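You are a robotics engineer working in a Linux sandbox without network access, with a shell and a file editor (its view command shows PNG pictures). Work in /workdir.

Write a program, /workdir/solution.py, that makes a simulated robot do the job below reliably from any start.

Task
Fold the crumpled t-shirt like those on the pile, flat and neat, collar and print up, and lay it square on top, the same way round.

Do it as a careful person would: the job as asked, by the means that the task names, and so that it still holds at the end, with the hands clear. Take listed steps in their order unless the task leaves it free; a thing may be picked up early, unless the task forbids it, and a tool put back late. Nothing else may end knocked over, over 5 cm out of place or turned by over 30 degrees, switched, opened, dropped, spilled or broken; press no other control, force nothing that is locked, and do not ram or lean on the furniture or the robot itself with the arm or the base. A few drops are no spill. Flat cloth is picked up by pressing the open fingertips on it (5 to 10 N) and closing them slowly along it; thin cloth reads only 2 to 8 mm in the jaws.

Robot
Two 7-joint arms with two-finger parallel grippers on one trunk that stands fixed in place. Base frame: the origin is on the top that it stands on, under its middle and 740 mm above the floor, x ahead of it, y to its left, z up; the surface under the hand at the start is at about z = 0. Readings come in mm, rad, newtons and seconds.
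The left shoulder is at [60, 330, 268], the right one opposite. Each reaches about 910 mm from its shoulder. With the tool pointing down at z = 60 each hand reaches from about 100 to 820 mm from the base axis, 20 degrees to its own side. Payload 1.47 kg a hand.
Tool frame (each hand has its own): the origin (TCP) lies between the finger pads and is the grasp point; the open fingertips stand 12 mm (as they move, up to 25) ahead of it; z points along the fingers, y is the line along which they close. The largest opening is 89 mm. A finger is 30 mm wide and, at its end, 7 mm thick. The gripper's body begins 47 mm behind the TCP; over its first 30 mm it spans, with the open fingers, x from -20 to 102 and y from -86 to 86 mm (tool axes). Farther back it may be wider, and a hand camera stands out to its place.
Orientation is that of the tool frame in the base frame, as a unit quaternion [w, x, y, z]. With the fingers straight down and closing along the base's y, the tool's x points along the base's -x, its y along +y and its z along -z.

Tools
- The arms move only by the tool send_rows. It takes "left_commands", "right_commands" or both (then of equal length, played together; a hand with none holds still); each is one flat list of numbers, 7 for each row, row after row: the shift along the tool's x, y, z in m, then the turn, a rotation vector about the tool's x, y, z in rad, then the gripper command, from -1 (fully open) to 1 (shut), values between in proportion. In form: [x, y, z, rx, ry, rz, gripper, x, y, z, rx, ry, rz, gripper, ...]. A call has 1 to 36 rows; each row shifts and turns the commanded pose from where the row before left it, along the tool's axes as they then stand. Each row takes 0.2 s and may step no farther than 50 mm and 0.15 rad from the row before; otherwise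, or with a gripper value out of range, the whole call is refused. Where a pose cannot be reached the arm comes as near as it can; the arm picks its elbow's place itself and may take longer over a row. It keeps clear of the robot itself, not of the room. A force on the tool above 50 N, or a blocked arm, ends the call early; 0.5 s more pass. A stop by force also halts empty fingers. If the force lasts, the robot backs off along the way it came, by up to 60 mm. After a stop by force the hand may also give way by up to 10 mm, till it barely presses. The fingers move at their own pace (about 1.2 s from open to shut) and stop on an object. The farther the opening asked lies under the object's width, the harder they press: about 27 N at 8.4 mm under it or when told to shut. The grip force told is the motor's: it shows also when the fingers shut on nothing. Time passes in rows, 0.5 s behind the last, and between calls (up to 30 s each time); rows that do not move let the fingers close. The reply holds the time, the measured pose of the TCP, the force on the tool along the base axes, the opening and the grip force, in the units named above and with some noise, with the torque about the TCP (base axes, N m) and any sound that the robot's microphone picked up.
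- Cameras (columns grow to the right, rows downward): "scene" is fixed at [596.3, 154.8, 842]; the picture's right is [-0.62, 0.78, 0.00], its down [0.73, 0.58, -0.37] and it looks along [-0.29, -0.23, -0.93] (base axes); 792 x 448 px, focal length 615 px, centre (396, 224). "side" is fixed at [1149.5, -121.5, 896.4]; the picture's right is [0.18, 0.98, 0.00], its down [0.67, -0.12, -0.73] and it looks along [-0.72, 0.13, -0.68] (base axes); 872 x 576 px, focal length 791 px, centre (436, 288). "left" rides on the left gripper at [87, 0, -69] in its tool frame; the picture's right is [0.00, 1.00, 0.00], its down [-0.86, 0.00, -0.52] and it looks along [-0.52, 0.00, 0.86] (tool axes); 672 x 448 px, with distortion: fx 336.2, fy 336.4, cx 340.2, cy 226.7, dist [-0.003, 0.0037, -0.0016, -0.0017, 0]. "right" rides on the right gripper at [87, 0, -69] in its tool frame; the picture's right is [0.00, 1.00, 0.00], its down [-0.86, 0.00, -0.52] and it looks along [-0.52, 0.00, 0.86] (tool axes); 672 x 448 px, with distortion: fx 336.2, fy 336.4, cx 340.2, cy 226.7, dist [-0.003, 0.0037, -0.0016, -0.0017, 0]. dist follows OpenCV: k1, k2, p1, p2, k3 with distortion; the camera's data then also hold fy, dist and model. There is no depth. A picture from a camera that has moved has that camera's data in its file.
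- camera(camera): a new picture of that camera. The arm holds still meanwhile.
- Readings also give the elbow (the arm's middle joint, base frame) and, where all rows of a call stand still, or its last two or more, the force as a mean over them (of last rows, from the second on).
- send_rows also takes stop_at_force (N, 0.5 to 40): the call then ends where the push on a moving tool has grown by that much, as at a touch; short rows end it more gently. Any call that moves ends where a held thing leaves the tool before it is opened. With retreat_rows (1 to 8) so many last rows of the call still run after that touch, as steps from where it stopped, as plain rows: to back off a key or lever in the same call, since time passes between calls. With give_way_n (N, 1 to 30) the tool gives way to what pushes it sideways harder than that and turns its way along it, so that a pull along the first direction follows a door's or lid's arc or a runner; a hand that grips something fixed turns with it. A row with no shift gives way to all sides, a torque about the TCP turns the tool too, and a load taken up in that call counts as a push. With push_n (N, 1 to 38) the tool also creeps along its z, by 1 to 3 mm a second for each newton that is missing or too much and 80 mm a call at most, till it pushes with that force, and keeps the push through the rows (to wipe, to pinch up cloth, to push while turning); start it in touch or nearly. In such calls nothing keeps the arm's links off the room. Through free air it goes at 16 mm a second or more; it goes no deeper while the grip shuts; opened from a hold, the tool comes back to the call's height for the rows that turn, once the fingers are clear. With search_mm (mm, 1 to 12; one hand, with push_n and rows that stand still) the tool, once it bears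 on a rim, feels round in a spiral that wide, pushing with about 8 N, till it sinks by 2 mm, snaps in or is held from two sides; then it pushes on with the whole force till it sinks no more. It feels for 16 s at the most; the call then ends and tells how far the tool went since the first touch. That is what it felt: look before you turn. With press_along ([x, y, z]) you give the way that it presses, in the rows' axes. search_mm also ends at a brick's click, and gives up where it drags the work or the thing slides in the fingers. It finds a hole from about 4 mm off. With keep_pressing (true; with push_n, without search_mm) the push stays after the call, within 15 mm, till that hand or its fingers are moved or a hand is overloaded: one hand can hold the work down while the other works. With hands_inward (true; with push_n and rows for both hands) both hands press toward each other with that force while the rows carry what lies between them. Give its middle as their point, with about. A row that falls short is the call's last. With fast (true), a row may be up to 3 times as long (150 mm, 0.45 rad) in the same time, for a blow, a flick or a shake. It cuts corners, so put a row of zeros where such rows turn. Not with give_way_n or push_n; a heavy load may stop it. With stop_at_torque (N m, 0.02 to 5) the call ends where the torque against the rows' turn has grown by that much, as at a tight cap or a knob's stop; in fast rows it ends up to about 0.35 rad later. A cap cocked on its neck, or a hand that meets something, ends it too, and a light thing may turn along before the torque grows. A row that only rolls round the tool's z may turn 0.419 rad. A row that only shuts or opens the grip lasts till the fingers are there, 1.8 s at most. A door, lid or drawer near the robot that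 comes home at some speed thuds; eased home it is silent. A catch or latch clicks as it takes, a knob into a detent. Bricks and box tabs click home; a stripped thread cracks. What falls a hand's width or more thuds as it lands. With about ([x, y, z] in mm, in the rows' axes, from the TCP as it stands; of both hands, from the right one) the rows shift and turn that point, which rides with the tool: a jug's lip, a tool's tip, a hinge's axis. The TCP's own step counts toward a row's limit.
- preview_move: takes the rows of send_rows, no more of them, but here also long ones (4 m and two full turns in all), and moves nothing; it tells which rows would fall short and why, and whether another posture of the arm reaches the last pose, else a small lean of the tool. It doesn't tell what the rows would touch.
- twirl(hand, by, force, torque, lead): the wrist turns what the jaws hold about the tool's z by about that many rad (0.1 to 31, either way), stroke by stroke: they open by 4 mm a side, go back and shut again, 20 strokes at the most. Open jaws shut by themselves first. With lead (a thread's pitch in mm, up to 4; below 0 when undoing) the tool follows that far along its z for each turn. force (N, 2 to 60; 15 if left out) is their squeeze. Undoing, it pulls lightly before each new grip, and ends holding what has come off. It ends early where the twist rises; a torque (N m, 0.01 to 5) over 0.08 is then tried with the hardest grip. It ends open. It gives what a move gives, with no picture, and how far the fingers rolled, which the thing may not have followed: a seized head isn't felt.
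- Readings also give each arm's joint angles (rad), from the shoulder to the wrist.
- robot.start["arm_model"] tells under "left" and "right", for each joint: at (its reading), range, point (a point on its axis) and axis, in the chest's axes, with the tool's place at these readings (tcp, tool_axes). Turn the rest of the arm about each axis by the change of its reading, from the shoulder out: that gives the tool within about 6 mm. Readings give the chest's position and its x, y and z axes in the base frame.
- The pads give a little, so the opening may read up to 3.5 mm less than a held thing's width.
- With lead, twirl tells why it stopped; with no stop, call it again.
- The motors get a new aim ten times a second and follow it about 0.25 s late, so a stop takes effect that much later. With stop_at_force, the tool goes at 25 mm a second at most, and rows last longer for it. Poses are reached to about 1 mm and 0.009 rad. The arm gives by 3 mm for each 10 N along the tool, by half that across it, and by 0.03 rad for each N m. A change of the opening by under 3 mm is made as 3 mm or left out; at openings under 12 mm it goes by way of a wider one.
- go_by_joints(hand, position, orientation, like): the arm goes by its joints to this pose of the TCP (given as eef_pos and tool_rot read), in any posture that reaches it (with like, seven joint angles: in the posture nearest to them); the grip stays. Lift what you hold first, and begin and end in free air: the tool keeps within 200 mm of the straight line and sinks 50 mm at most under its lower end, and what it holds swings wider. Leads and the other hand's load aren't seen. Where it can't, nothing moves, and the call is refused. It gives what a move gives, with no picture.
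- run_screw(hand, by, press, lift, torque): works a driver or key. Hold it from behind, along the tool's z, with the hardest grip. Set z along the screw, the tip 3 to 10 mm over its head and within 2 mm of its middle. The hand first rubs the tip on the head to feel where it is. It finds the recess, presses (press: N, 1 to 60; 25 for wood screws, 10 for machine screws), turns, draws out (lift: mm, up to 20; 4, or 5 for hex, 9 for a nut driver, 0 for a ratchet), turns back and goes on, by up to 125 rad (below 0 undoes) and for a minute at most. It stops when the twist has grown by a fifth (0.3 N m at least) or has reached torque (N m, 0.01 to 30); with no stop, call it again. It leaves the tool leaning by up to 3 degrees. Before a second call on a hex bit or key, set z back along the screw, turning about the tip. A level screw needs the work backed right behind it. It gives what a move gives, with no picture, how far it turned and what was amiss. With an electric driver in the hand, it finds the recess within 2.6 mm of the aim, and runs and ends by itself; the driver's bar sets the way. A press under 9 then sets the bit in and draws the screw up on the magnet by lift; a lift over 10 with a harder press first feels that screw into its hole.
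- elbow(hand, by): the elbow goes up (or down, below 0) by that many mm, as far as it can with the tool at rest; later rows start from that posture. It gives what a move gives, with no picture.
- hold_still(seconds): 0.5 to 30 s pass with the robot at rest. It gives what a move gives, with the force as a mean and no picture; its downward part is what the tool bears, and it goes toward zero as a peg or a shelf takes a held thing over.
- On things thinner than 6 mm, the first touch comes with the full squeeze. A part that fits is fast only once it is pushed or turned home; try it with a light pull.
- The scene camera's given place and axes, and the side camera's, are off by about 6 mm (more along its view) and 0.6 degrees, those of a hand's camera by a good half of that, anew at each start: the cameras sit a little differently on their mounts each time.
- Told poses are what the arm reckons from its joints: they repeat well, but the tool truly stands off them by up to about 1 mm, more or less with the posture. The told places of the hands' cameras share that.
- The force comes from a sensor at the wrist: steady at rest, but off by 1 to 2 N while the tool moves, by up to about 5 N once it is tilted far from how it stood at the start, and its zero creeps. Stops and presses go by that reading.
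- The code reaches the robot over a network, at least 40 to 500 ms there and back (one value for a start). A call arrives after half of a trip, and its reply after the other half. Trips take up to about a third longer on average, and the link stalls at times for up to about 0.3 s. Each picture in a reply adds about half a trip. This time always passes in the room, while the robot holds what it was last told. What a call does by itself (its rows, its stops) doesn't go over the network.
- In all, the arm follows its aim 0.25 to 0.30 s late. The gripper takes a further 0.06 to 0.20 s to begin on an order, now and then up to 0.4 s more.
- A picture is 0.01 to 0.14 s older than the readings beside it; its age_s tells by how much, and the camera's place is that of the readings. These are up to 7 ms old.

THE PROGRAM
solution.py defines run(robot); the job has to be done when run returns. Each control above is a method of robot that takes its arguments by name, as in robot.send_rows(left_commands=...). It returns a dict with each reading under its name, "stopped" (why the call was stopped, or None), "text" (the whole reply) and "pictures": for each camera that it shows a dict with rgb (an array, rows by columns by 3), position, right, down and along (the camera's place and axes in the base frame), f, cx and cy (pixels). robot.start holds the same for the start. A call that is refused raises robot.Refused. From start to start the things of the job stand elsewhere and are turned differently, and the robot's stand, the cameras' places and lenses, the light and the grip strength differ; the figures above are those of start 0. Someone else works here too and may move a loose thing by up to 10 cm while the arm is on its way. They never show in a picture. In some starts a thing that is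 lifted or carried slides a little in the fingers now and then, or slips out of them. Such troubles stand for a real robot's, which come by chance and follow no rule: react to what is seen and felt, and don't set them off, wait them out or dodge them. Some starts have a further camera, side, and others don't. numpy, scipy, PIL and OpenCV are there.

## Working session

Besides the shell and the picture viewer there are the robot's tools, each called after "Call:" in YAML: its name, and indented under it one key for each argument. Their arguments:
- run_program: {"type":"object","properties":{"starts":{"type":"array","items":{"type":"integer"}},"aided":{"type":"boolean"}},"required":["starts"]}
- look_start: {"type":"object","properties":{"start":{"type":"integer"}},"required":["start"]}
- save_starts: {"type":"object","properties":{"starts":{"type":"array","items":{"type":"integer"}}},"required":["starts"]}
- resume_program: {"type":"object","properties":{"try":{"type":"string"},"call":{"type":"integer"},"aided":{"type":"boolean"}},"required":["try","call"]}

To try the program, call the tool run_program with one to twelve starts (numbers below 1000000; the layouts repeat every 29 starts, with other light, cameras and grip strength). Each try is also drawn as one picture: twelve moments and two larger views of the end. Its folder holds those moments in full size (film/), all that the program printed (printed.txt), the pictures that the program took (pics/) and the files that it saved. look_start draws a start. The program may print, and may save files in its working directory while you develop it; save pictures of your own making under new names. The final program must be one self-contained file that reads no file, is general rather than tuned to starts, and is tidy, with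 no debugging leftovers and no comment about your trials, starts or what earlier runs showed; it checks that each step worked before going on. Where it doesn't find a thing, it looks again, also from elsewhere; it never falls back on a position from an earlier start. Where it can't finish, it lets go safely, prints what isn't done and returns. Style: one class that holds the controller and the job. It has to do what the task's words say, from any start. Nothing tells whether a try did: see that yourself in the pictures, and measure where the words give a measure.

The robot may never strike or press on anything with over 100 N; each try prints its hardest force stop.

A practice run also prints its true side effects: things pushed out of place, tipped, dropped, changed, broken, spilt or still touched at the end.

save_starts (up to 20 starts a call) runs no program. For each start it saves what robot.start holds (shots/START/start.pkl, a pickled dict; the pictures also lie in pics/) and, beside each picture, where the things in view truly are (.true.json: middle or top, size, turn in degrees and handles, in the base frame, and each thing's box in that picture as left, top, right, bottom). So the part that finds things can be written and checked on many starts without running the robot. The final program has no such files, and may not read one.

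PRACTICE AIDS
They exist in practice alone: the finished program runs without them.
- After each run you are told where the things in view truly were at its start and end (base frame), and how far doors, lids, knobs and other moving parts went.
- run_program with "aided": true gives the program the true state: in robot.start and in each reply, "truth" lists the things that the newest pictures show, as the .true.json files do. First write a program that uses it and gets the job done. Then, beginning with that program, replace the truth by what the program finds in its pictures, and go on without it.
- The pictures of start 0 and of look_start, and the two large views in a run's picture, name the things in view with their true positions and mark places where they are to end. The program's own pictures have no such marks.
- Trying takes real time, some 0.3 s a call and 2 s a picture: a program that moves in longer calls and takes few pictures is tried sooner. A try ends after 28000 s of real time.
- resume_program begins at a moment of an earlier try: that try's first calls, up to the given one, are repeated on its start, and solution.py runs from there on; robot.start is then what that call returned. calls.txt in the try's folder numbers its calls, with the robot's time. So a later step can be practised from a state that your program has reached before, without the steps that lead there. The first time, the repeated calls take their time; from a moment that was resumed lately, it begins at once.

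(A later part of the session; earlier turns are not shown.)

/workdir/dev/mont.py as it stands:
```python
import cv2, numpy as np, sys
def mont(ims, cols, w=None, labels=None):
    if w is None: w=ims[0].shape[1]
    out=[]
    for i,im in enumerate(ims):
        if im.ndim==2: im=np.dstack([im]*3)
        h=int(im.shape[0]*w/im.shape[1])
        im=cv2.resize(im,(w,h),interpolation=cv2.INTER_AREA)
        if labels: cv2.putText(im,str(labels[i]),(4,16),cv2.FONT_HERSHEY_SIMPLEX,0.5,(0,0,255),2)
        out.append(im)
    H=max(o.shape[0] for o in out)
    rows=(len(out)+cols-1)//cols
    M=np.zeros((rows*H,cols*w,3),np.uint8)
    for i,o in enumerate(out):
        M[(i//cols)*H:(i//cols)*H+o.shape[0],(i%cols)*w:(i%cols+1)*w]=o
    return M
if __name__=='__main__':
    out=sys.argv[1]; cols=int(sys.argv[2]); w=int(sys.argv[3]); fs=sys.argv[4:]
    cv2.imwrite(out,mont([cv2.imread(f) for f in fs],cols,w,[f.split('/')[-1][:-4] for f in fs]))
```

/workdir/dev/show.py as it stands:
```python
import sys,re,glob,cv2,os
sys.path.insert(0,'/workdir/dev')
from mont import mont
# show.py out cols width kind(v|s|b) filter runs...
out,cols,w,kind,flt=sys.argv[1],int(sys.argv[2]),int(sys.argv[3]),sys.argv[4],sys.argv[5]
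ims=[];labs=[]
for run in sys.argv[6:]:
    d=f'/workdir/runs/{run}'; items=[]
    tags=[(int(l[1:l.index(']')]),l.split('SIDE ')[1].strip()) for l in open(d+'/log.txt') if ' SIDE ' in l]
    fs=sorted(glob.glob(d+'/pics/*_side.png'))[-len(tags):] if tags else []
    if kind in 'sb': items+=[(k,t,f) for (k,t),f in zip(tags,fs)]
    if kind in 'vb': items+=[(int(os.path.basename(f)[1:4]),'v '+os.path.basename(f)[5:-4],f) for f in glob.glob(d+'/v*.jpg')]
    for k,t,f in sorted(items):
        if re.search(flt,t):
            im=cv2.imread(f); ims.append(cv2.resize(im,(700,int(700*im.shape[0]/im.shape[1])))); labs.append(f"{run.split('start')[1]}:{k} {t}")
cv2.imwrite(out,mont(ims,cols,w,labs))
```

View /tmp/a.png

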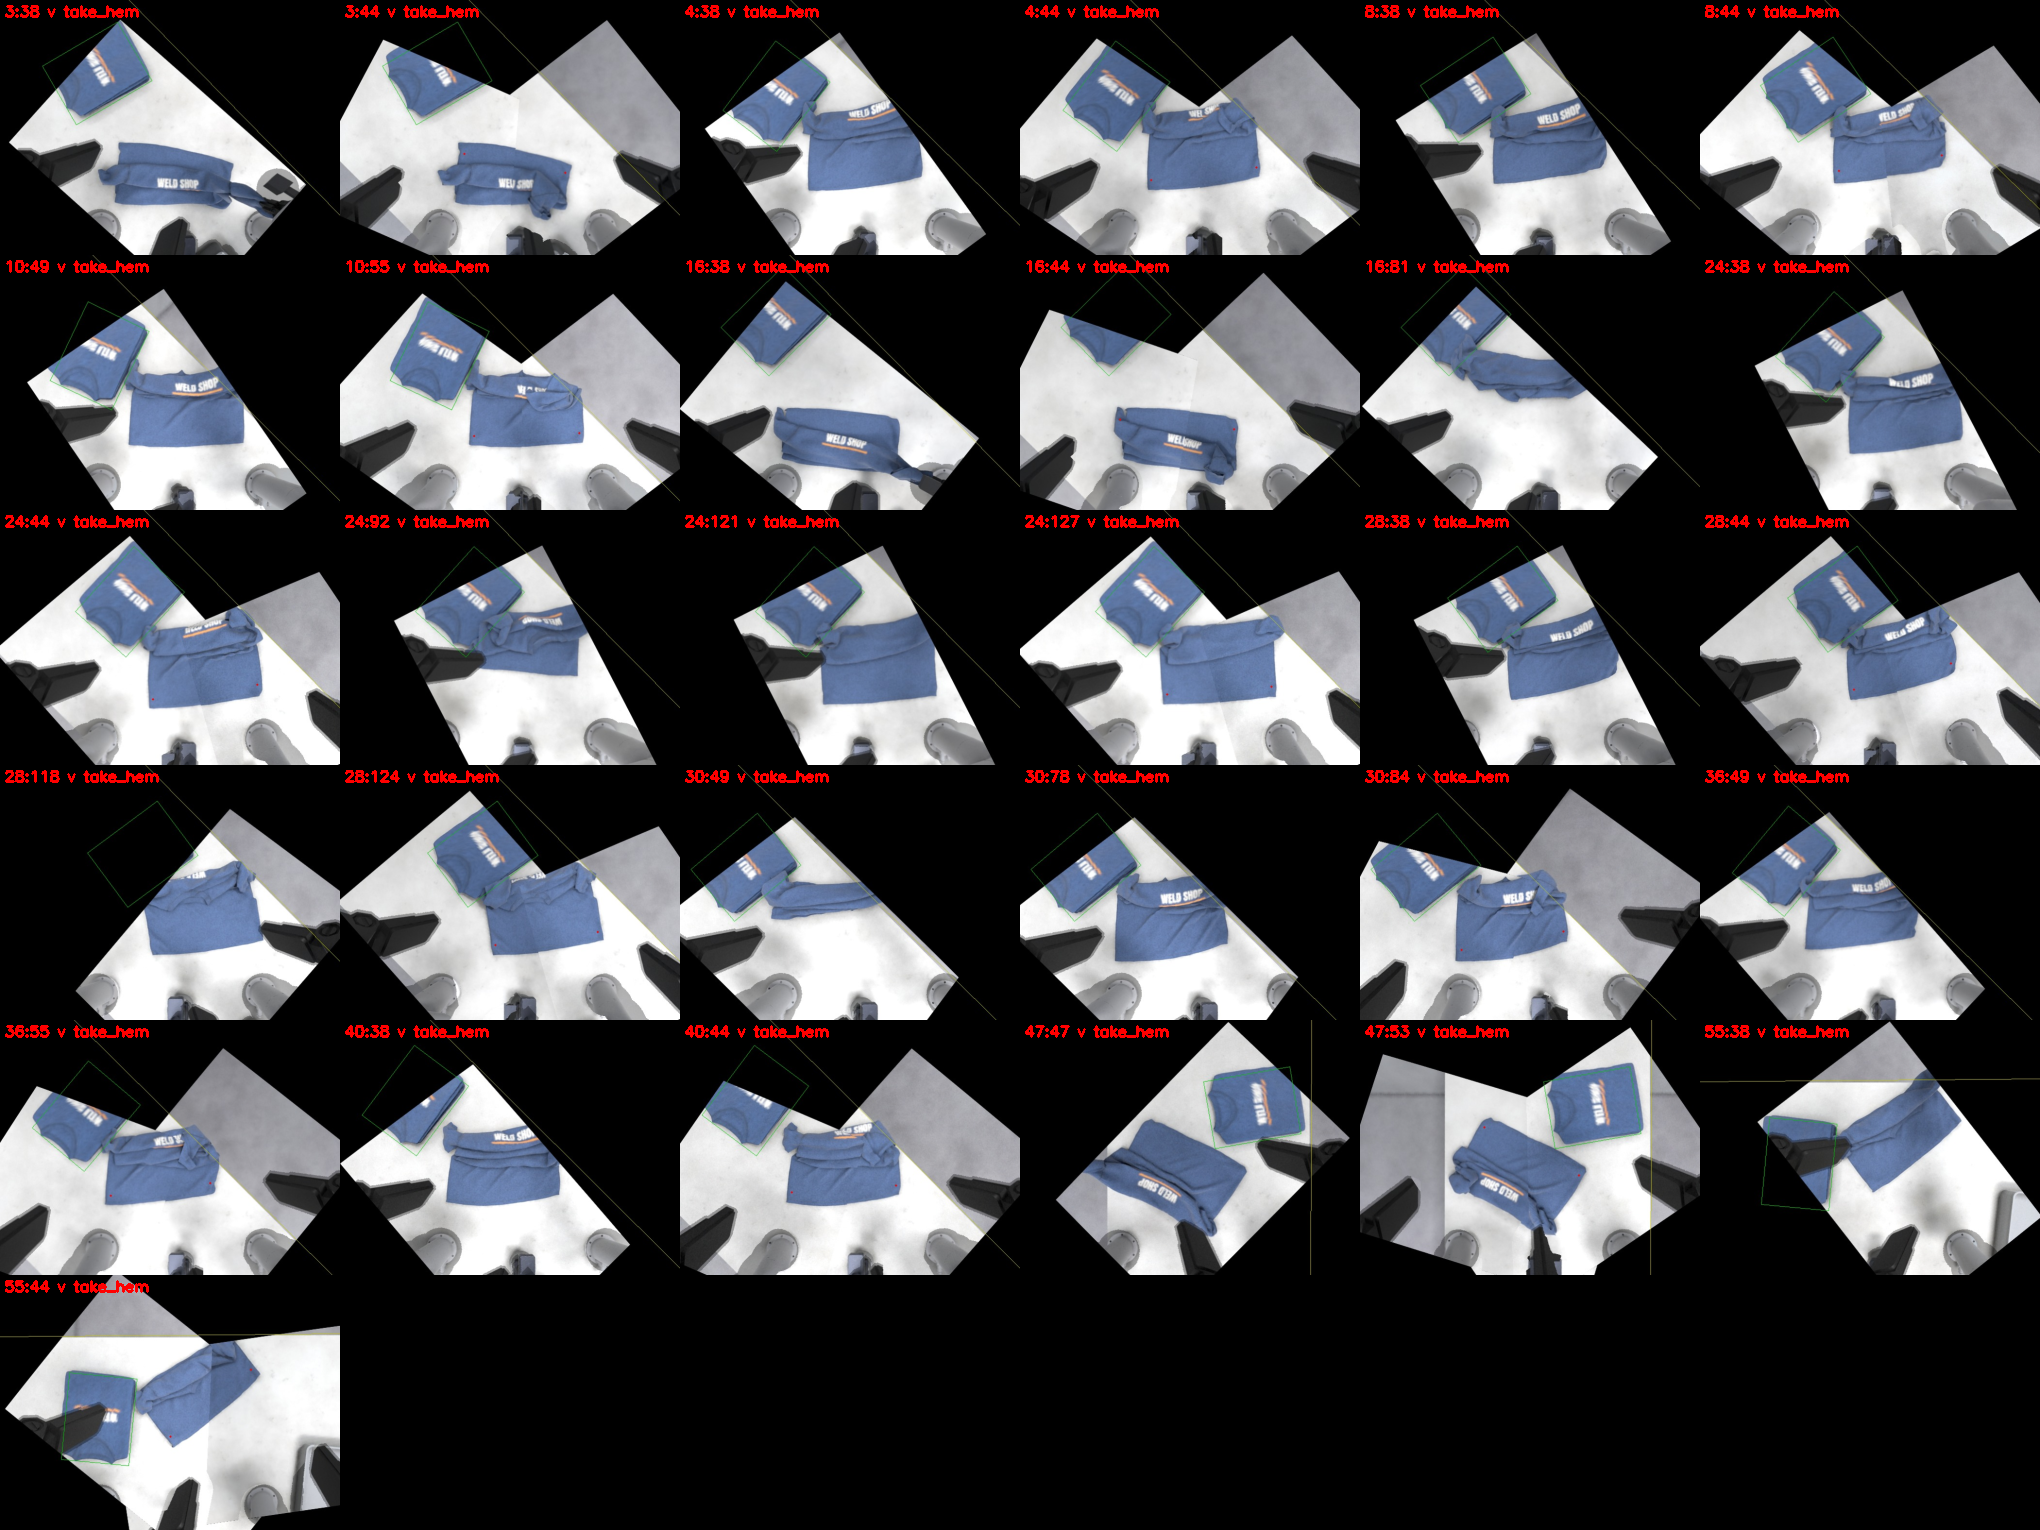

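```bash
cd /workdir; for n in 3 4 8 36 40; do echo == $n; grep -E "===== (pat|inspect|recover)|truth" runs/023_start$n/log.txt | sed -n '/inspect/,/recover/p' | grep -v inspect | cut -c1-330 | sed -E "s/ w=[0-9]+//" | uniq -f2 | head -9; done; python3 /tmp/q.py 023/3 023/4 023/8 023/36 023/40 2>&1 | cut -c1-250
```

```text
== 3
[94] t=248    truth [[460, 371, 41], [535, 389, 41], [562, 210, 47], [601, 313, 56]] [516, 387, 52] {'centre': [597.0, 245.0, 54.0], 'corners': [[388.0, 319.0, 51.0], [577.0, 53.0, 72.0], [785.0, 200.0, 67.0], [612.0, 456.0, 49.0]], 'top_z': 100.0, 'lies_open': 0.26}
[95] t=248 ===== pat (-120-75j) 0 89
[100] t=256    truth [[460, 371, 41], [535, 389, 41], [562, 210, 47], [603, 313, 55]] [518, 387, 51] {'centre': [598.0, 245.0, 53.0], 'corners': [[389.0, 320.0, 51.0], [577.0, 53.0, 72.0], [793.0, 212.0, 51.0], [614.0, 457.0, 47.0]], 'top_z': 82.0, 'lies_open': 0.26}
[104] t=261    truth [[460, 371, 41], [535, 389, 41], [562, 210, 47], [603, 313, 56]] [518, 387, 51] {'centre': [598.0, 245.0, 53.0], 'corners': [[389.0, 319.0, 51.0], [577.0, 53.0, 72.0], [790.0, 199.0, 51.0], [614.0, 457.0, 47.0]], 'top_z': 84.0, 'lies_open': 0.26}
[105] t=261 ===== pat (-118-112j) 0 16
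[110] t=269    truth [[460, 371, 41], [535, 389, 41], [562, 210, 47], [604, 313, 55]] [519, 388, 50] {'centre': [599.0, 245.0, 52.0], 'corners': [[393.0, 324.0, 54.0], [577.0, 53.0, 71.0], [791.0, 198.0, 41.0], [614.0, 458.0, 46.0]], 'top_z': 82.0, 'lies_open': 0.26}
[114] t=275    truth [[460, 371, 41], [535, 389, 41], [562, 210, 47], [604, 313, 55]] [519, 388, 50] {'centre': [599.0, 245.0, 53.0], 'corners': [[391.0, 314.0, 62.0], [577.0, 53.0, 72.0], [790.0, 197.0, 49.0], [614.0, 458.0, 46.0]], 'top_z': 82.0, 'lies_open': 0.26}
[115] t=275 ===== recover
== 4
[95] t=253    truth [[417, 298, 41], [434, 360, 41], [465, 246, 40], [536, 302, 57]] [368, 323, 41] {'centre': [530.0, 239.0, 53.0], 'corners': [[467.0, 443.0, 39.0], [322.0, 216.0, 62.0], [605.0, 38.0, 58.0], [710.0, 253.0, 72.0]], 'top_z': 93.0, 'lies_open': 0.28}
[96] t=253 ===== pat (-77-115j) 90 89
[101] t=260    truth [[417, 298, 41], [434, 360, 41], [465, 246, 40], [537, 302, 56]] [368, 324, 41] {'centre': [530.0, 239.0, 52.0], 'corners': [[467.0, 443.0, 39.0], [322.0, 216.0, 62.0], [605.0, 38.0, 57.0], [709.0, 257.0, 72.0]], 'top_z': 93.0, 'lies_open': 0.28}
[105] t=266    truth [[417, 298, 41], [434, 360, 41], [465, 246, 40], [536, 302, 57]] [368, 324, 41] {'centre': [530.0, 239.0, 53.0], 'corners': [[467.0, 443.0, 39.0], [322.0, 216.0, 62.0], [605.0, 38.0, 57.0], [710.0, 254.0, 72.0]], 'top_z': 92.0, 'lies_open': 0.28}
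[106] t=266 ===== pat (-120-75j) 0 89
[111] t=273    truth [[417, 298, 41], [434, 360, 41], [465, 246, 40], [536, 302, 57]] [368, 324, 41] {'centre': [530.0, 239.0, 52.0], 'corners': [[467.0, 443.0, 39.0], [322.0, 216.0, 62.0], [605.0, 38.0, 58.0], [709.0, 253.0, 66.0]], 'top_z': 87.0, 'lies_open': 0.28}
[115] t=278    truth [[417, 298, 41], [434, 360, 41], [465, 246, 40], [536, 302, 57]] [368, 324, 41] {'centre': [530.0, 239.0, 53.0], 'corners': [[467.0, 443.0, 39.0], [322.0, 216.0, 62.0], [605.0, 38.0, 57.0], [709.0, 253.0, 69.0]], 'top_z': 90.0, 'lies_open': 0.28}
[116] t=278 ===== recover
== 8
[95] t=258    truth [[468, 317, 40], [531, 363, 41], [516, 238, 40], [583, 299, 54]] [467, 374, 40] {'centre': [586.0, 231.0, 52.0], 'corners': [[371.0, 270.0, 48.0], [577.0, 22.0, 64.0], [774.0, 175.0, 95.0], [594.0, 451.0, 44.0]], 'top_z': 96.0, 'lies_open': 0.28}
[96] t=258 ===== pat (-118-112j) 0 16
[101] t=267    truth [[468, 317, 40], [531, 363, 41], [516, 238, 40], [583, 299, 55]] [467, 375, 40] {'centre': [586.0, 231.0, 51.0], 'corners': [[371.0, 271.0, 48.0], [577.0, 22.0, 64.0], [774.0, 174.0, 51.0], [594.0, 451.0, 44.0]], 'top_z': 75.0, 'lies_open': 0.28}
[105] t=273    truth [[468, 317, 40], [531, 363, 41], [516, 238, 40], [583, 299, 54]] [467, 375, 40] {'centre': [586.0, 231.0, 51.0], 'corners': [[371.0, 270.0, 48.0], [577.0, 22.0, 64.0], [776.0, 172.0, 67.0], [594.0, 451.0, 44.0]], 'top_z': 76.0, 'lies_open': 0.28}
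[106] t=273 ===== pat (-77-115j) 90 89
[111] t=281    truth [[466, 314, 41], [532, 363, 41], [516, 238, 40], [584, 299, 55]] [468, 376, 41] {'centre': [586.0, 231.0, 51.0], 'corners': [[371.0, 271.0, 48.0], [577.0, 22.0, 64.0], [775.0, 172.0, 50.0], [595.0, 451.0, 45.0]], 'top_z': 75.0, 'lies_open': 0.29}
[115] t=287    truth [[466, 314, 41], [532, 363, 41], [516, 238, 40], [584, 299, 54]] [468, 376, 41] {'centre': [586.0, 231.0, 51.0], 'corners': [[371.0, 270.0, 48.0], [577.0, 22.0, 64.0], [777.0, 172.0, 63.0], [595.0, 451.0, 45.0]], 'top_z': 76.0, 'lies_open': 0.29}
[116] t=287 ===== recover
== 36
[106] t=313    truth [[397, 310, 43], [456, 342, 44], [462, 274, 40], [496, 343, 59]] [373, 385, 41] {'centre': [526.0, 266.0, 54.0], 'corners': [[466.0, 481.0, 48.0], [299.0, 276.0, 57.0], [571.0, 67.0, 61.0], [713.0, 260.0, 44.0]], 'top_z': 117.0, 'lies_open': 0.29}
[107] t=313 ===== pat (-118-112j) 0 16
[112] t=322    truth [[398, 310, 43], [456, 342, 44], [462, 274, 40], [496, 343, 59]] [374, 386, 41] {'centre': [526.0, 267.0, 52.0], 'corners': [[466.0, 482.0, 47.0], [299.0, 276.0, 57.0], [571.0, 67.0, 61.0], [720.0, 267.0, 52.0]], 'top_z': 81.0, 'lies_open': 0.29}
[116] t=329    truth [[397, 310, 43], [456, 342, 44], [462, 274, 40], [496, 343, 59]] [374, 386, 41] {'centre': [526.0, 267.0, 53.0], 'corners': [[466.0, 482.0, 48.0], [299.0, 276.0, 57.0], [571.0, 67.0, 61.0], [719.0, 253.0, 67.0]], 'top_z': 87.0, 'lies_open': 0.29}
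[117] t=329 ===== pat (-77-115j) 90 89
[122] t=339    truth [[398, 310, 43], [456, 342, 44], [462, 274, 40], [496, 343, 59]] [374, 386, 41] {'centre': [526.0, 267.0, 52.0], 'corners': [[466.0, 482.0, 47.0], [299.0, 276.0, 57.0], [571.0, 67.0, 61.0], [720.0, 269.0, 49.0]], 'top_z': 81.0, 'lies_open': 0.29}
[126] t=346    truth [[397, 310, 43], [456, 342, 44], [462, 274, 40], [496, 343, 59]] [374, 386, 41] {'centre': [526.0, 267.0, 53.0], 'corners': [[466.0, 482.0, 47.0], [299.0, 276.0, 57.0], [571.0, 67.0, 61.0], [718.0, 268.0, 66.0]], 'top_z': 86.0, 'lies_open': 0.29}
[138] t=372    truth [[465, 393, 43], [524, 423, 44], [529, 355, 40], [565, 423, 59]] [444, 470, 41] {'centre': [592.0, 346.0, 52.0], 'corners': [[539.0, 563.0, 48.0], [366.0, 363.0, 57.0], [631.0, 145.0, 62.0], [784.0, 341.0, 67.0]], 'top_z': 87.0, 'lies_open': 0.29}
== 40
[105] t=296    truth [[400, 264, 41], [461, 321, 41], [489, 220, 40], [511, 281, 61]] [393, 332, 41] {'centre': [549.0, 232.0, 52.0], 'corners': [[473.0, 438.0, 51.0], [333.0, 225.0, 51.0], [604.0, 35.0, 64.0], [747.0, 247.0, 79.0]], 'top_z': 96.0, 'lies_open': 0.29}
[106] t=296 ===== pat (-77-115j) 90 89
[111] t=305    truth [[400, 264, 41], [461, 321, 41], [489, 220, 40], [512, 282, 61]] [393, 332, 41] {'centre': [549.0, 232.0, 51.0], 'corners': [[473.0, 439.0, 51.0], [333.0, 225.0, 51.0], [605.0, 35.0, 64.0], [752.0, 250.0, 48.0]], 'top_z': 80.0, 'lies_open': 0.29}
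[115] t=312    truth [[400, 264, 41], [461, 321, 41], [489, 220, 40], [512, 282, 61]] [393, 332, 41] {'centre': [549.0, 232.0, 51.0], 'corners': [[473.0, 439.0, 51.0], [333.0, 225.0, 51.0], [605.0, 35.0, 64.0], [752.0, 249.0, 64.0]], 'top_z': 80.0, 'lies_open': 0.29}
[116] t=312 ===== pat (-120-75j) 0 89
[121] t=320    truth [[400, 264, 41], [461, 321, 41], [489, 220, 40], [512, 282, 61]] [393, 332, 41] {'centre': [549.0, 232.0, 51.0], 'corners': [[473.0, 439.0, 51.0], [333.0, 225.0, 51.0], [605.0, 35.0, 64.0], [755.0, 250.0, 47.0]], 'top_z': 80.0, 'lies_open': 0.29}
[125] t=327    truth [[400, 264, 41], [461, 321, 41], [489, 220, 40], [512, 282, 61]] [393, 332, 41] {'centre': [549.0, 232.0, 51.0], 'corners': [[473.0, 439.0, 51.0], [333.0, 225.0, 51.0], [605.0, 35.0, 64.0], [754.0, 250.0, 61.0]], 'top_z': 80.0, 'lies_open': 0.29}
[126] t=327 ===== recover
023/3 [(-172, -132, 67), (137, -143, 49), (158, 119, 51), (-168, 122, 72)] top 100.0  [[(304, -200), '7.6deg'], -122.9]  [122.9, '-0.1deg', 2.4] slab-vs-print (40+1j) 0.2
023/4 [(-145, -114, 72), (163, -130, 39), (152, 139, 62), (-182, 123, 58)] top 93.0  [[(310, -179), '9.8deg'], -134.9]  [134.9, '-0.6deg', 0.7] slab-vs-print (43-7j) -0.5
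023/8 [(-162, -113, 95), (167, -136, 44), (157, 151, 48), (-165, 136, 64)] top 96.0  [[(327, -169), '10.8deg'], -143.7]  [143.7, '-0.1deg', 3.6] slab-vs-print (29-8j) -1.1
023/36 [(-168, -120, 44), (163, -137, 48), (164, 128, 57), (-179, 119, 61)] top 117.0  [[(331, -69), '15.1deg'], -156.4]  [156.4, '-0.3deg', 1.9] slab-vs-print (36+1j) 0.1
023/40 [(-166, -129, 79), (168, -134, 51), (165, 121, 51), (-166, 127, 64)] top 96.0  [[(321, -111), '10.8deg'], -143.9]  [143.9, '-0.9deg', 1.0] slab-vs-print (30-4j) -0.4
```

```bash
cd /workdir; python3 dev/show.py /tmp/a.png 5 400 s 'inspect|pressed' 023_start3 023_start4 023_start8 023_start36 023_start40;  python3 -c "
import cv2; print(cv2.imread('/tmp/a.png').shape)"
```

```text
(1320, 2000, 3)
```

View /tmp/a.png

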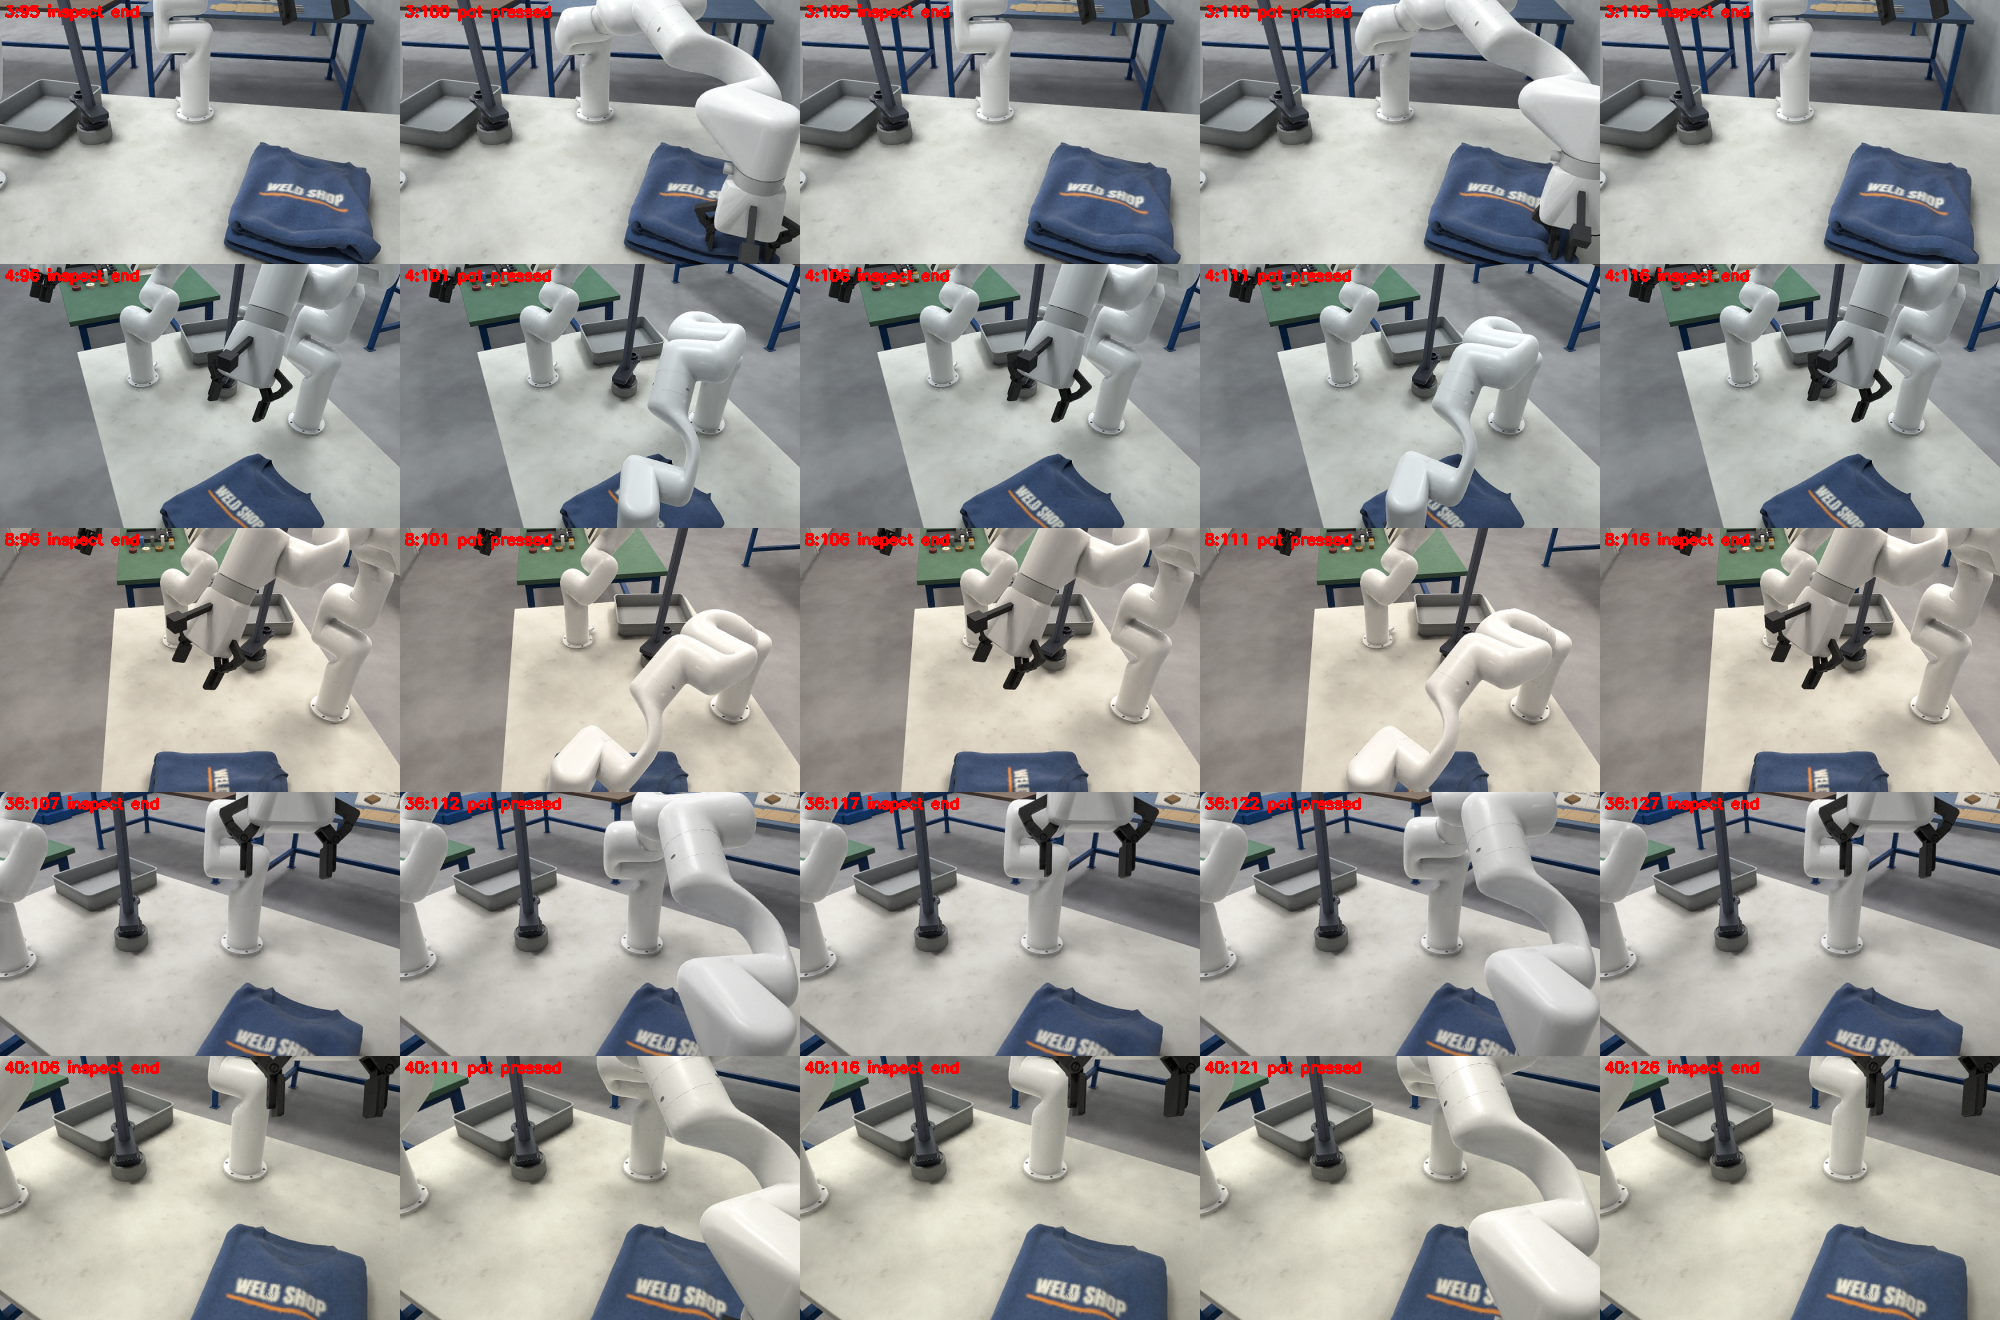

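```bash
cd /workdir; head -c 600 runs/023_start30/calls.txt; grep -n -i "block" runs/023_start30/calls.txt | cut -c1-400; grep -h -i "blocked" runs/0*/log.txt | cut -c1-120 | sort | uniq -c | sort -rn | head; sed -n 1,110p w/mock.py | cut -c1-220
```

```text
1 4.0 s go_by_joints
2 7.5 s go_by_joints
3 7.5 s camera
4 7.7 s camera
5 11.5 s send_rows
6 11.6 s camera
7 11.8 s camera
8 14.2 s send_rows
9 17.1 s send_rows
10 25.9 s send_rows
11 30.1 s send_rows
12 31.4 s send_rows
13 31.4 s camera
14 32.7 s send_rows
15 37.9 s send_rows
16 41.0 s send_rows
17 43.0 s send_rows
18 44.6 s send_rows
19 45.5 s send_rows
20 50.6 s send_rows
21 50.6 s camera
22 55.6 s send_rows
23 60.4 s send_rows
24 62.7 s send_rows
25 62.7 s camera
26 66.5 s send_rows
27 70.5 s send_rows
28 74.2 s send_rows
29 78.6 s send_rows
30 81.4 s send_rows
31 81.5 s camera
32 84.0 s s      1 [79] t=216 w=3639 FAILED a move was stopped: stopped in row 2 (left hand): the arm was blocked; the commanded pose is no
      1 [79] t=216 w=3639      send stopped in row 2 (left hand): the arm was blocked; the commanded pose  |l [339, 192, 127, -7
      1 [37] t=102 w=2076 FAILED a move was stopped: stopped in row 1 (left hand): the arm was blocked (arm near the other arm);
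      1 [36] t=102 w=2073 FAILED a move was stopped: stopped in row 1 (left hand): the arm was blocked (arm near the other arm);
      1 [36] t=102 w=2073      send stopped in row 1 (left hand): the arm was blocked (arm near the other  |l [470, -24, 127, -2
      1 [130] t=316 w=3611      send stopped in row 6 (right hand): the arm was blocked (forearm on the rob |l [407, 137, 3, 16,
      1 [110] t=261 w=3471 FAILED a move was stopped: stopped in row 3 (left hand): the arm was blocked (arm near the other arm)
      1 [109] t=261 w=3468 FAILED a move was stopped: stopped in row 3 (left hand): the arm was blocked (arm near the other arm)
      1 [109] t=261 w=3468      send stopped in row 3 (left hand): the arm was blocked (arm near the other  |l [497, 189, 41, -9
      1 RuntimeError: a move was stopped: stopped in row 2 (left hand): the arm was blocked; the commanded pose is now the measu
"""Kinematic robot + single-layer PBD cloth, for logic tests only."""
import sys, os, json, pickle, numpy as np, cv2
from scipy.spatial.transform import Rotation as Rot
exec(open('/workdir/dev/kin.py').read())
H=('left','right')
os.environ['MOCK']='1'
OUT=np.array([(238,0),(238,400),(288,380),(365,510),(200,625),(143,647),(72,685),(0,665)],float)
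def inside(poly,P): return np.array([cv2.pointPolygonTest(poly.astype(np.float32),(float(p[0]),float(p[1])),True) for p in P])
class Cloth:
    def __init__(s,c,rng):
        poly=np.vstack([OUT,(OUT*[-1,1])[-2::-1]]); s.poly=poly
        xs=np.r_[-365,-322,-280,np.linspace(-238,238,15),280,322,365]; ys=np.linspace(0,685,20); s.xs,s.ys=xs,ys
        G=np.stack(np.meshgrid(xs,ys,indexing='ij'),-1); d=inside(poly,G.reshape(-1,2)).reshape(G.shape[:2]); ok=d>-14
        idx=-np.ones(ok.shape,int); idx[ok]=np.arange(ok.sum()); s.uv=G[ok]; s.idx=idx
        s.groups=[]
        for (di,dj,k) in ((1,0,1),(0,1,1),(1,1,.5),(1,-1,.5),(2,0,.03),(0,2,.03)):
            E={}
            for i in range(len(xs)):
                for j in range(len(ys)):
                    a,b=i+di,j+dj
                    if 0<=a<len(xs) and 0<=b<len(ys) and ok[i,j] and ok[a,b]: E.setdefault(((i//max(di,1)) if di else (j//dj))%2,[]).append((idx[i,j],idx[a,b]))
            for e in E.values():
                e=np.array(e); s.groups.append((e[:,0],e[:,1],np.linalg.norm(s.uv[e[:,0]]-s.uv[e[:,1]],axis=1),k))
        T=[]
        for i in range(len(xs)-1):
            for j in range(len(ys)-1):
                q=[v for v in (idx[i,j],idx[i+1,j],idx[i+1,j+1],idx[i,j+1]) if v>=0]
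                if len(q)>=3: T.append(q[:3])
                if len(q)==4: T.append([q[0],q[2],q[3]])
        s.T=np.array(T)
        u=s.uv-[0,320]; a=rng.uniform(0,6.28); R=np.array([[np.cos(a),-np.sin(a)],[np.sin(a),np.cos(a)]])
        tri=lambda x,p: np.abs((x+p/2)%(2*p)-p)-p/2
        f=np.c_[tri(u[:,0]+rng.uniform(-80,80),170),tri(u[:,1]+rng.uniform(-80,80),190)]
        s.x=np.c_[f@R.T+c,2+rng.uniform(0.3,1,len(u))*np.maximum(0,100-0.8*np.linalg.norm(f,axis=1))]; s.v=s.x*0; s.pins={}; s.quiet=99
        near=lambda p:int(np.argmin(np.linalg.norm(s.uv-p,axis=1)))
        s.marks=[near(p) for p in ((238,0),(-238,0),(-365,510),(365,510),(0,665))]
    def at(s,u,v):
        i=np.searchsorted(s.xs,u)-1; j=np.searchsorted(s.ys,v)-1; a=(u-s.xs[i])/(s.xs[i+1]-s.xs[i]); b=(v-s.ys[j])/(s.ys[j+1]-s.ys[j]); X=lambda p,q:s.x[s.idx[i+p,j+q]]
        return (1-a)*(1-b)*X(0,0)+a*(1-b)*X(1,0)+(1-a)*b*X(0,1)+a*b*X(1,1)
    def step(s,dt,tips,floor):
        if not s.pins and s.quiet>12: return
        x0=s.x.copy(); s.v[:,2]-=9810*dt*0.35; s.v*=0.85; x=s.x+s.v*dt
        f=floor(x0); f=np.where(x0[:,2]<f-45,-1e4,f)
        for it in range(5):
            for h,(ii,off,geo) in s.pins.items():
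                d=x-tips[h]; n=np.linalg.norm(d,axis=1)+1e-9; x=tips[h]+d*np.minimum(1,geo/n)[:,None]
            for a,b,l,k in s.groups:
                d=x[b]-x[a]; n=np.sqrt((d*d).sum(1))+1e-9; c=d*(k*0.5*(1-l/n))[:,None]; x[a]+=c; x[b]-=c
                for h,(ii,off,geo) in s.pins.items(): x[ii]=tips[h]+off
            pen=f+2-x[:,2]; m=pen>0; x[m,2]=f[m]+2
            t=x[m,:2]-x0[m,:2]; n=np.linalg.norm(t,axis=1)+1e-9; x[m,:2]-=t*np.minimum(1,1.5*np.minimum(pen[m],3)/n)[:,None]
        s.v=(x-x0)/dt; s.x=x; s.quiet=0 if s.pins else s.quiet+1
class Refused(Exception): pass
class Robot:
    Refused=Refused
    def __init__(s,n,seed=0):
        st=pickle.load(open(f'/workdir/shots/{n}/start.pkl','rb')); s.st=st; s.L=json.load(open('/workdir/dev/layouts.json'))[str(n%29)]
        s.arm={h:Arm(st,h) for h in H}; s.q={h:np.array(st[h+'_joint angles']) for h in H}; s.w={h:89. for h in H}; s.t=0; s.n=0; s.short=[]
        s.cloth=Cloth(np.array(s.L['heap']),np.random.default_rng(seed+n))
        a=np.radians(90 if s.L['ang']==0 else 45 if s.L['ang']==45 else 0); s.u=np.array([np.cos(a),np.sin(a)]); s.v=np.array([s.u[1],-s.u[0]])
        a=np.radians(s.L['yaw']); s.pu=np.array([np.cos(a),np.sin(a)]); s.pv=np.array([s.pu[1],-s.pu[0]]); s.pc=np.array(s.L['pile'],float)
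        s.start=dict(st); s.start.update(s.read()); pass
        s.start['pictures']={c:s.render(c) for c in st['pictures']}
    def floor(s,x):
        d=x[:,:2]-s.pc; m=np.minimum(143-np.abs(d@s.pu),186-np.abs(d@s.pv))
        return np.where(x[:,:2]@s.v>s.L['edge'],-740,np.clip(m+20,0,20)*2)
    def pose(s,h): x,X,_,_=s.arm[h].fk(s.q[h]); return x,Rot.from_matrix(X)
    def tip(s,h): x,R=s.pose(h); return x+R.apply([0,0,24])
    def tension(s):
        p=s.cloth.pins
        if len(p)<2: return 0
        return max(0,np.linalg.norm(s.tip('left')-s.tip('right'))-np.linalg.norm(s.cloth.uv[p['left'][0][0]]-s.cloth.uv[p['right'][0][0]])+5)*0.15
    def read(s,stopped=None,text=''):
        r=dict(stopped=stopped,text=text,clock=round(s.t,1),pictures={})
        for h in H:
            x,R=s.pose(h); q=R.as_quat(); d=s.tip(H[h=='left'])-s.tip(h)
            r.update({h+'_eef_pos':x.round(1).tolist(),h+'_tool_rot':[q[3],*q[:3]],h+'_ft_force':(s.tension()*d/np.linalg.norm(d)).round(1).tolist(),h+'_width':3. if h in s.cloth.pins else round(s.w[h],1),h+'_gripper_for
        return r
    def truth(s):
        x=s.cloth.x[s.cloth.marks]
        return [dict(name='blue work t-shirt',centre=s.cloth.x.mean(0).tolist(),own_corners=x[:4].tolist(),neck=x[4].tolist(),lies_open=0),dict(name='folded blue t-shirt',centre=[*s.pc,29],yaw=s.L['yaw'])]
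    def advance(s,old,n=5):
        new={h:s.tip(h) for h in H}
        for k in range(1,n+1): s.cloth.step(0.04,{h:old[h]+(new[h]-old[h])*k/n for h in H},s.floor)
        s.t+=0.04*n
    def setgrip(s,h,g):
        w=44.5*(1-g); c=s.cloth
        if w<1 and s.w[h]>=1:
            t=s.tip(h); d=np.linalg.norm(c.x-t,axis=1); ii=np.argsort(d); ii=ii[d[ii]<max(d.min()+4,22)]
            if getattr(s,'single',True):
                k=ii[np.argmax(np.linalg.norm(c.uv[ii]-[0,330],axis=1))]; ii=np.r_[k,ii[(np.linalg.norm(c.uv[ii]-c.uv[k],axis=1)<45)&(ii!=k)]]
            if d.min()<34: c.pins[h]=(ii,(c.x[ii]-t)*0.8,np.min([np.linalg.norm(c.uv-c.uv[i],axis=1) for i in ii],0)+d[ii].max()); c.quiet=0
        if w>8: c.pins.pop(h,None)
        s.w[h]=w
    def send_rows(s,left_commands=None,right_commands=None,stop_at_force=None,push_n=None,fast=False,dry=False,**kw):
        C={h:np.array(c).reshape(-1,7) for h,c in zip(H,(left_commands,right_commands)) if c is not None}; N={len(c) for c in C.values()}; m=3 if fast else 1
        if len(N)!=1 or not 1<=max(N)<=36: raise Refused('rows %s'%N)
        for c in C.values():
            if not dry and (np.linalg.norm(c[:,:3],axis=1).max()>0.05*m or np.linalg.norm(c[:,3:6],axis=1).max()>0.15*m) or np.abs(c[:,6]).max()>1 or not np.isfinite(c).all(): raise Refused('step')
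        if stop_at_force:
            C={h:np.repeat(c*([.2]*6+[1]),5,0) for h,c in C.items()}; N={5*max(N)}
        P={h:s.pose(h) for h in C}; text=''; stopped=None; T0=s.tension(); q0=dict(s.q)
        if push_n:
            for h in C:
                t=s.tip(h); P[h]=(P[h][0]+[0,0,max(s.floor(t[None])[0]+3-t[2],-60)],P[h][1])
        for k in range(max(N)):
            old={h:s.tip(h) for h in H}
            for h,c in C.items():
                x,R=P[h]; P[h]=(x+R.apply(c[k,:3]*1000),R*Rot.from_rotvec(c[k,3:6]))
                s.q[h],e=s.arm[h].ik(*P[h],s.q[h]+0.2*(s.arm[h].seed(P[h][0])-s.q[h])*[1,0,1,0,0,0,0],iters=30,margin=0.0)
```

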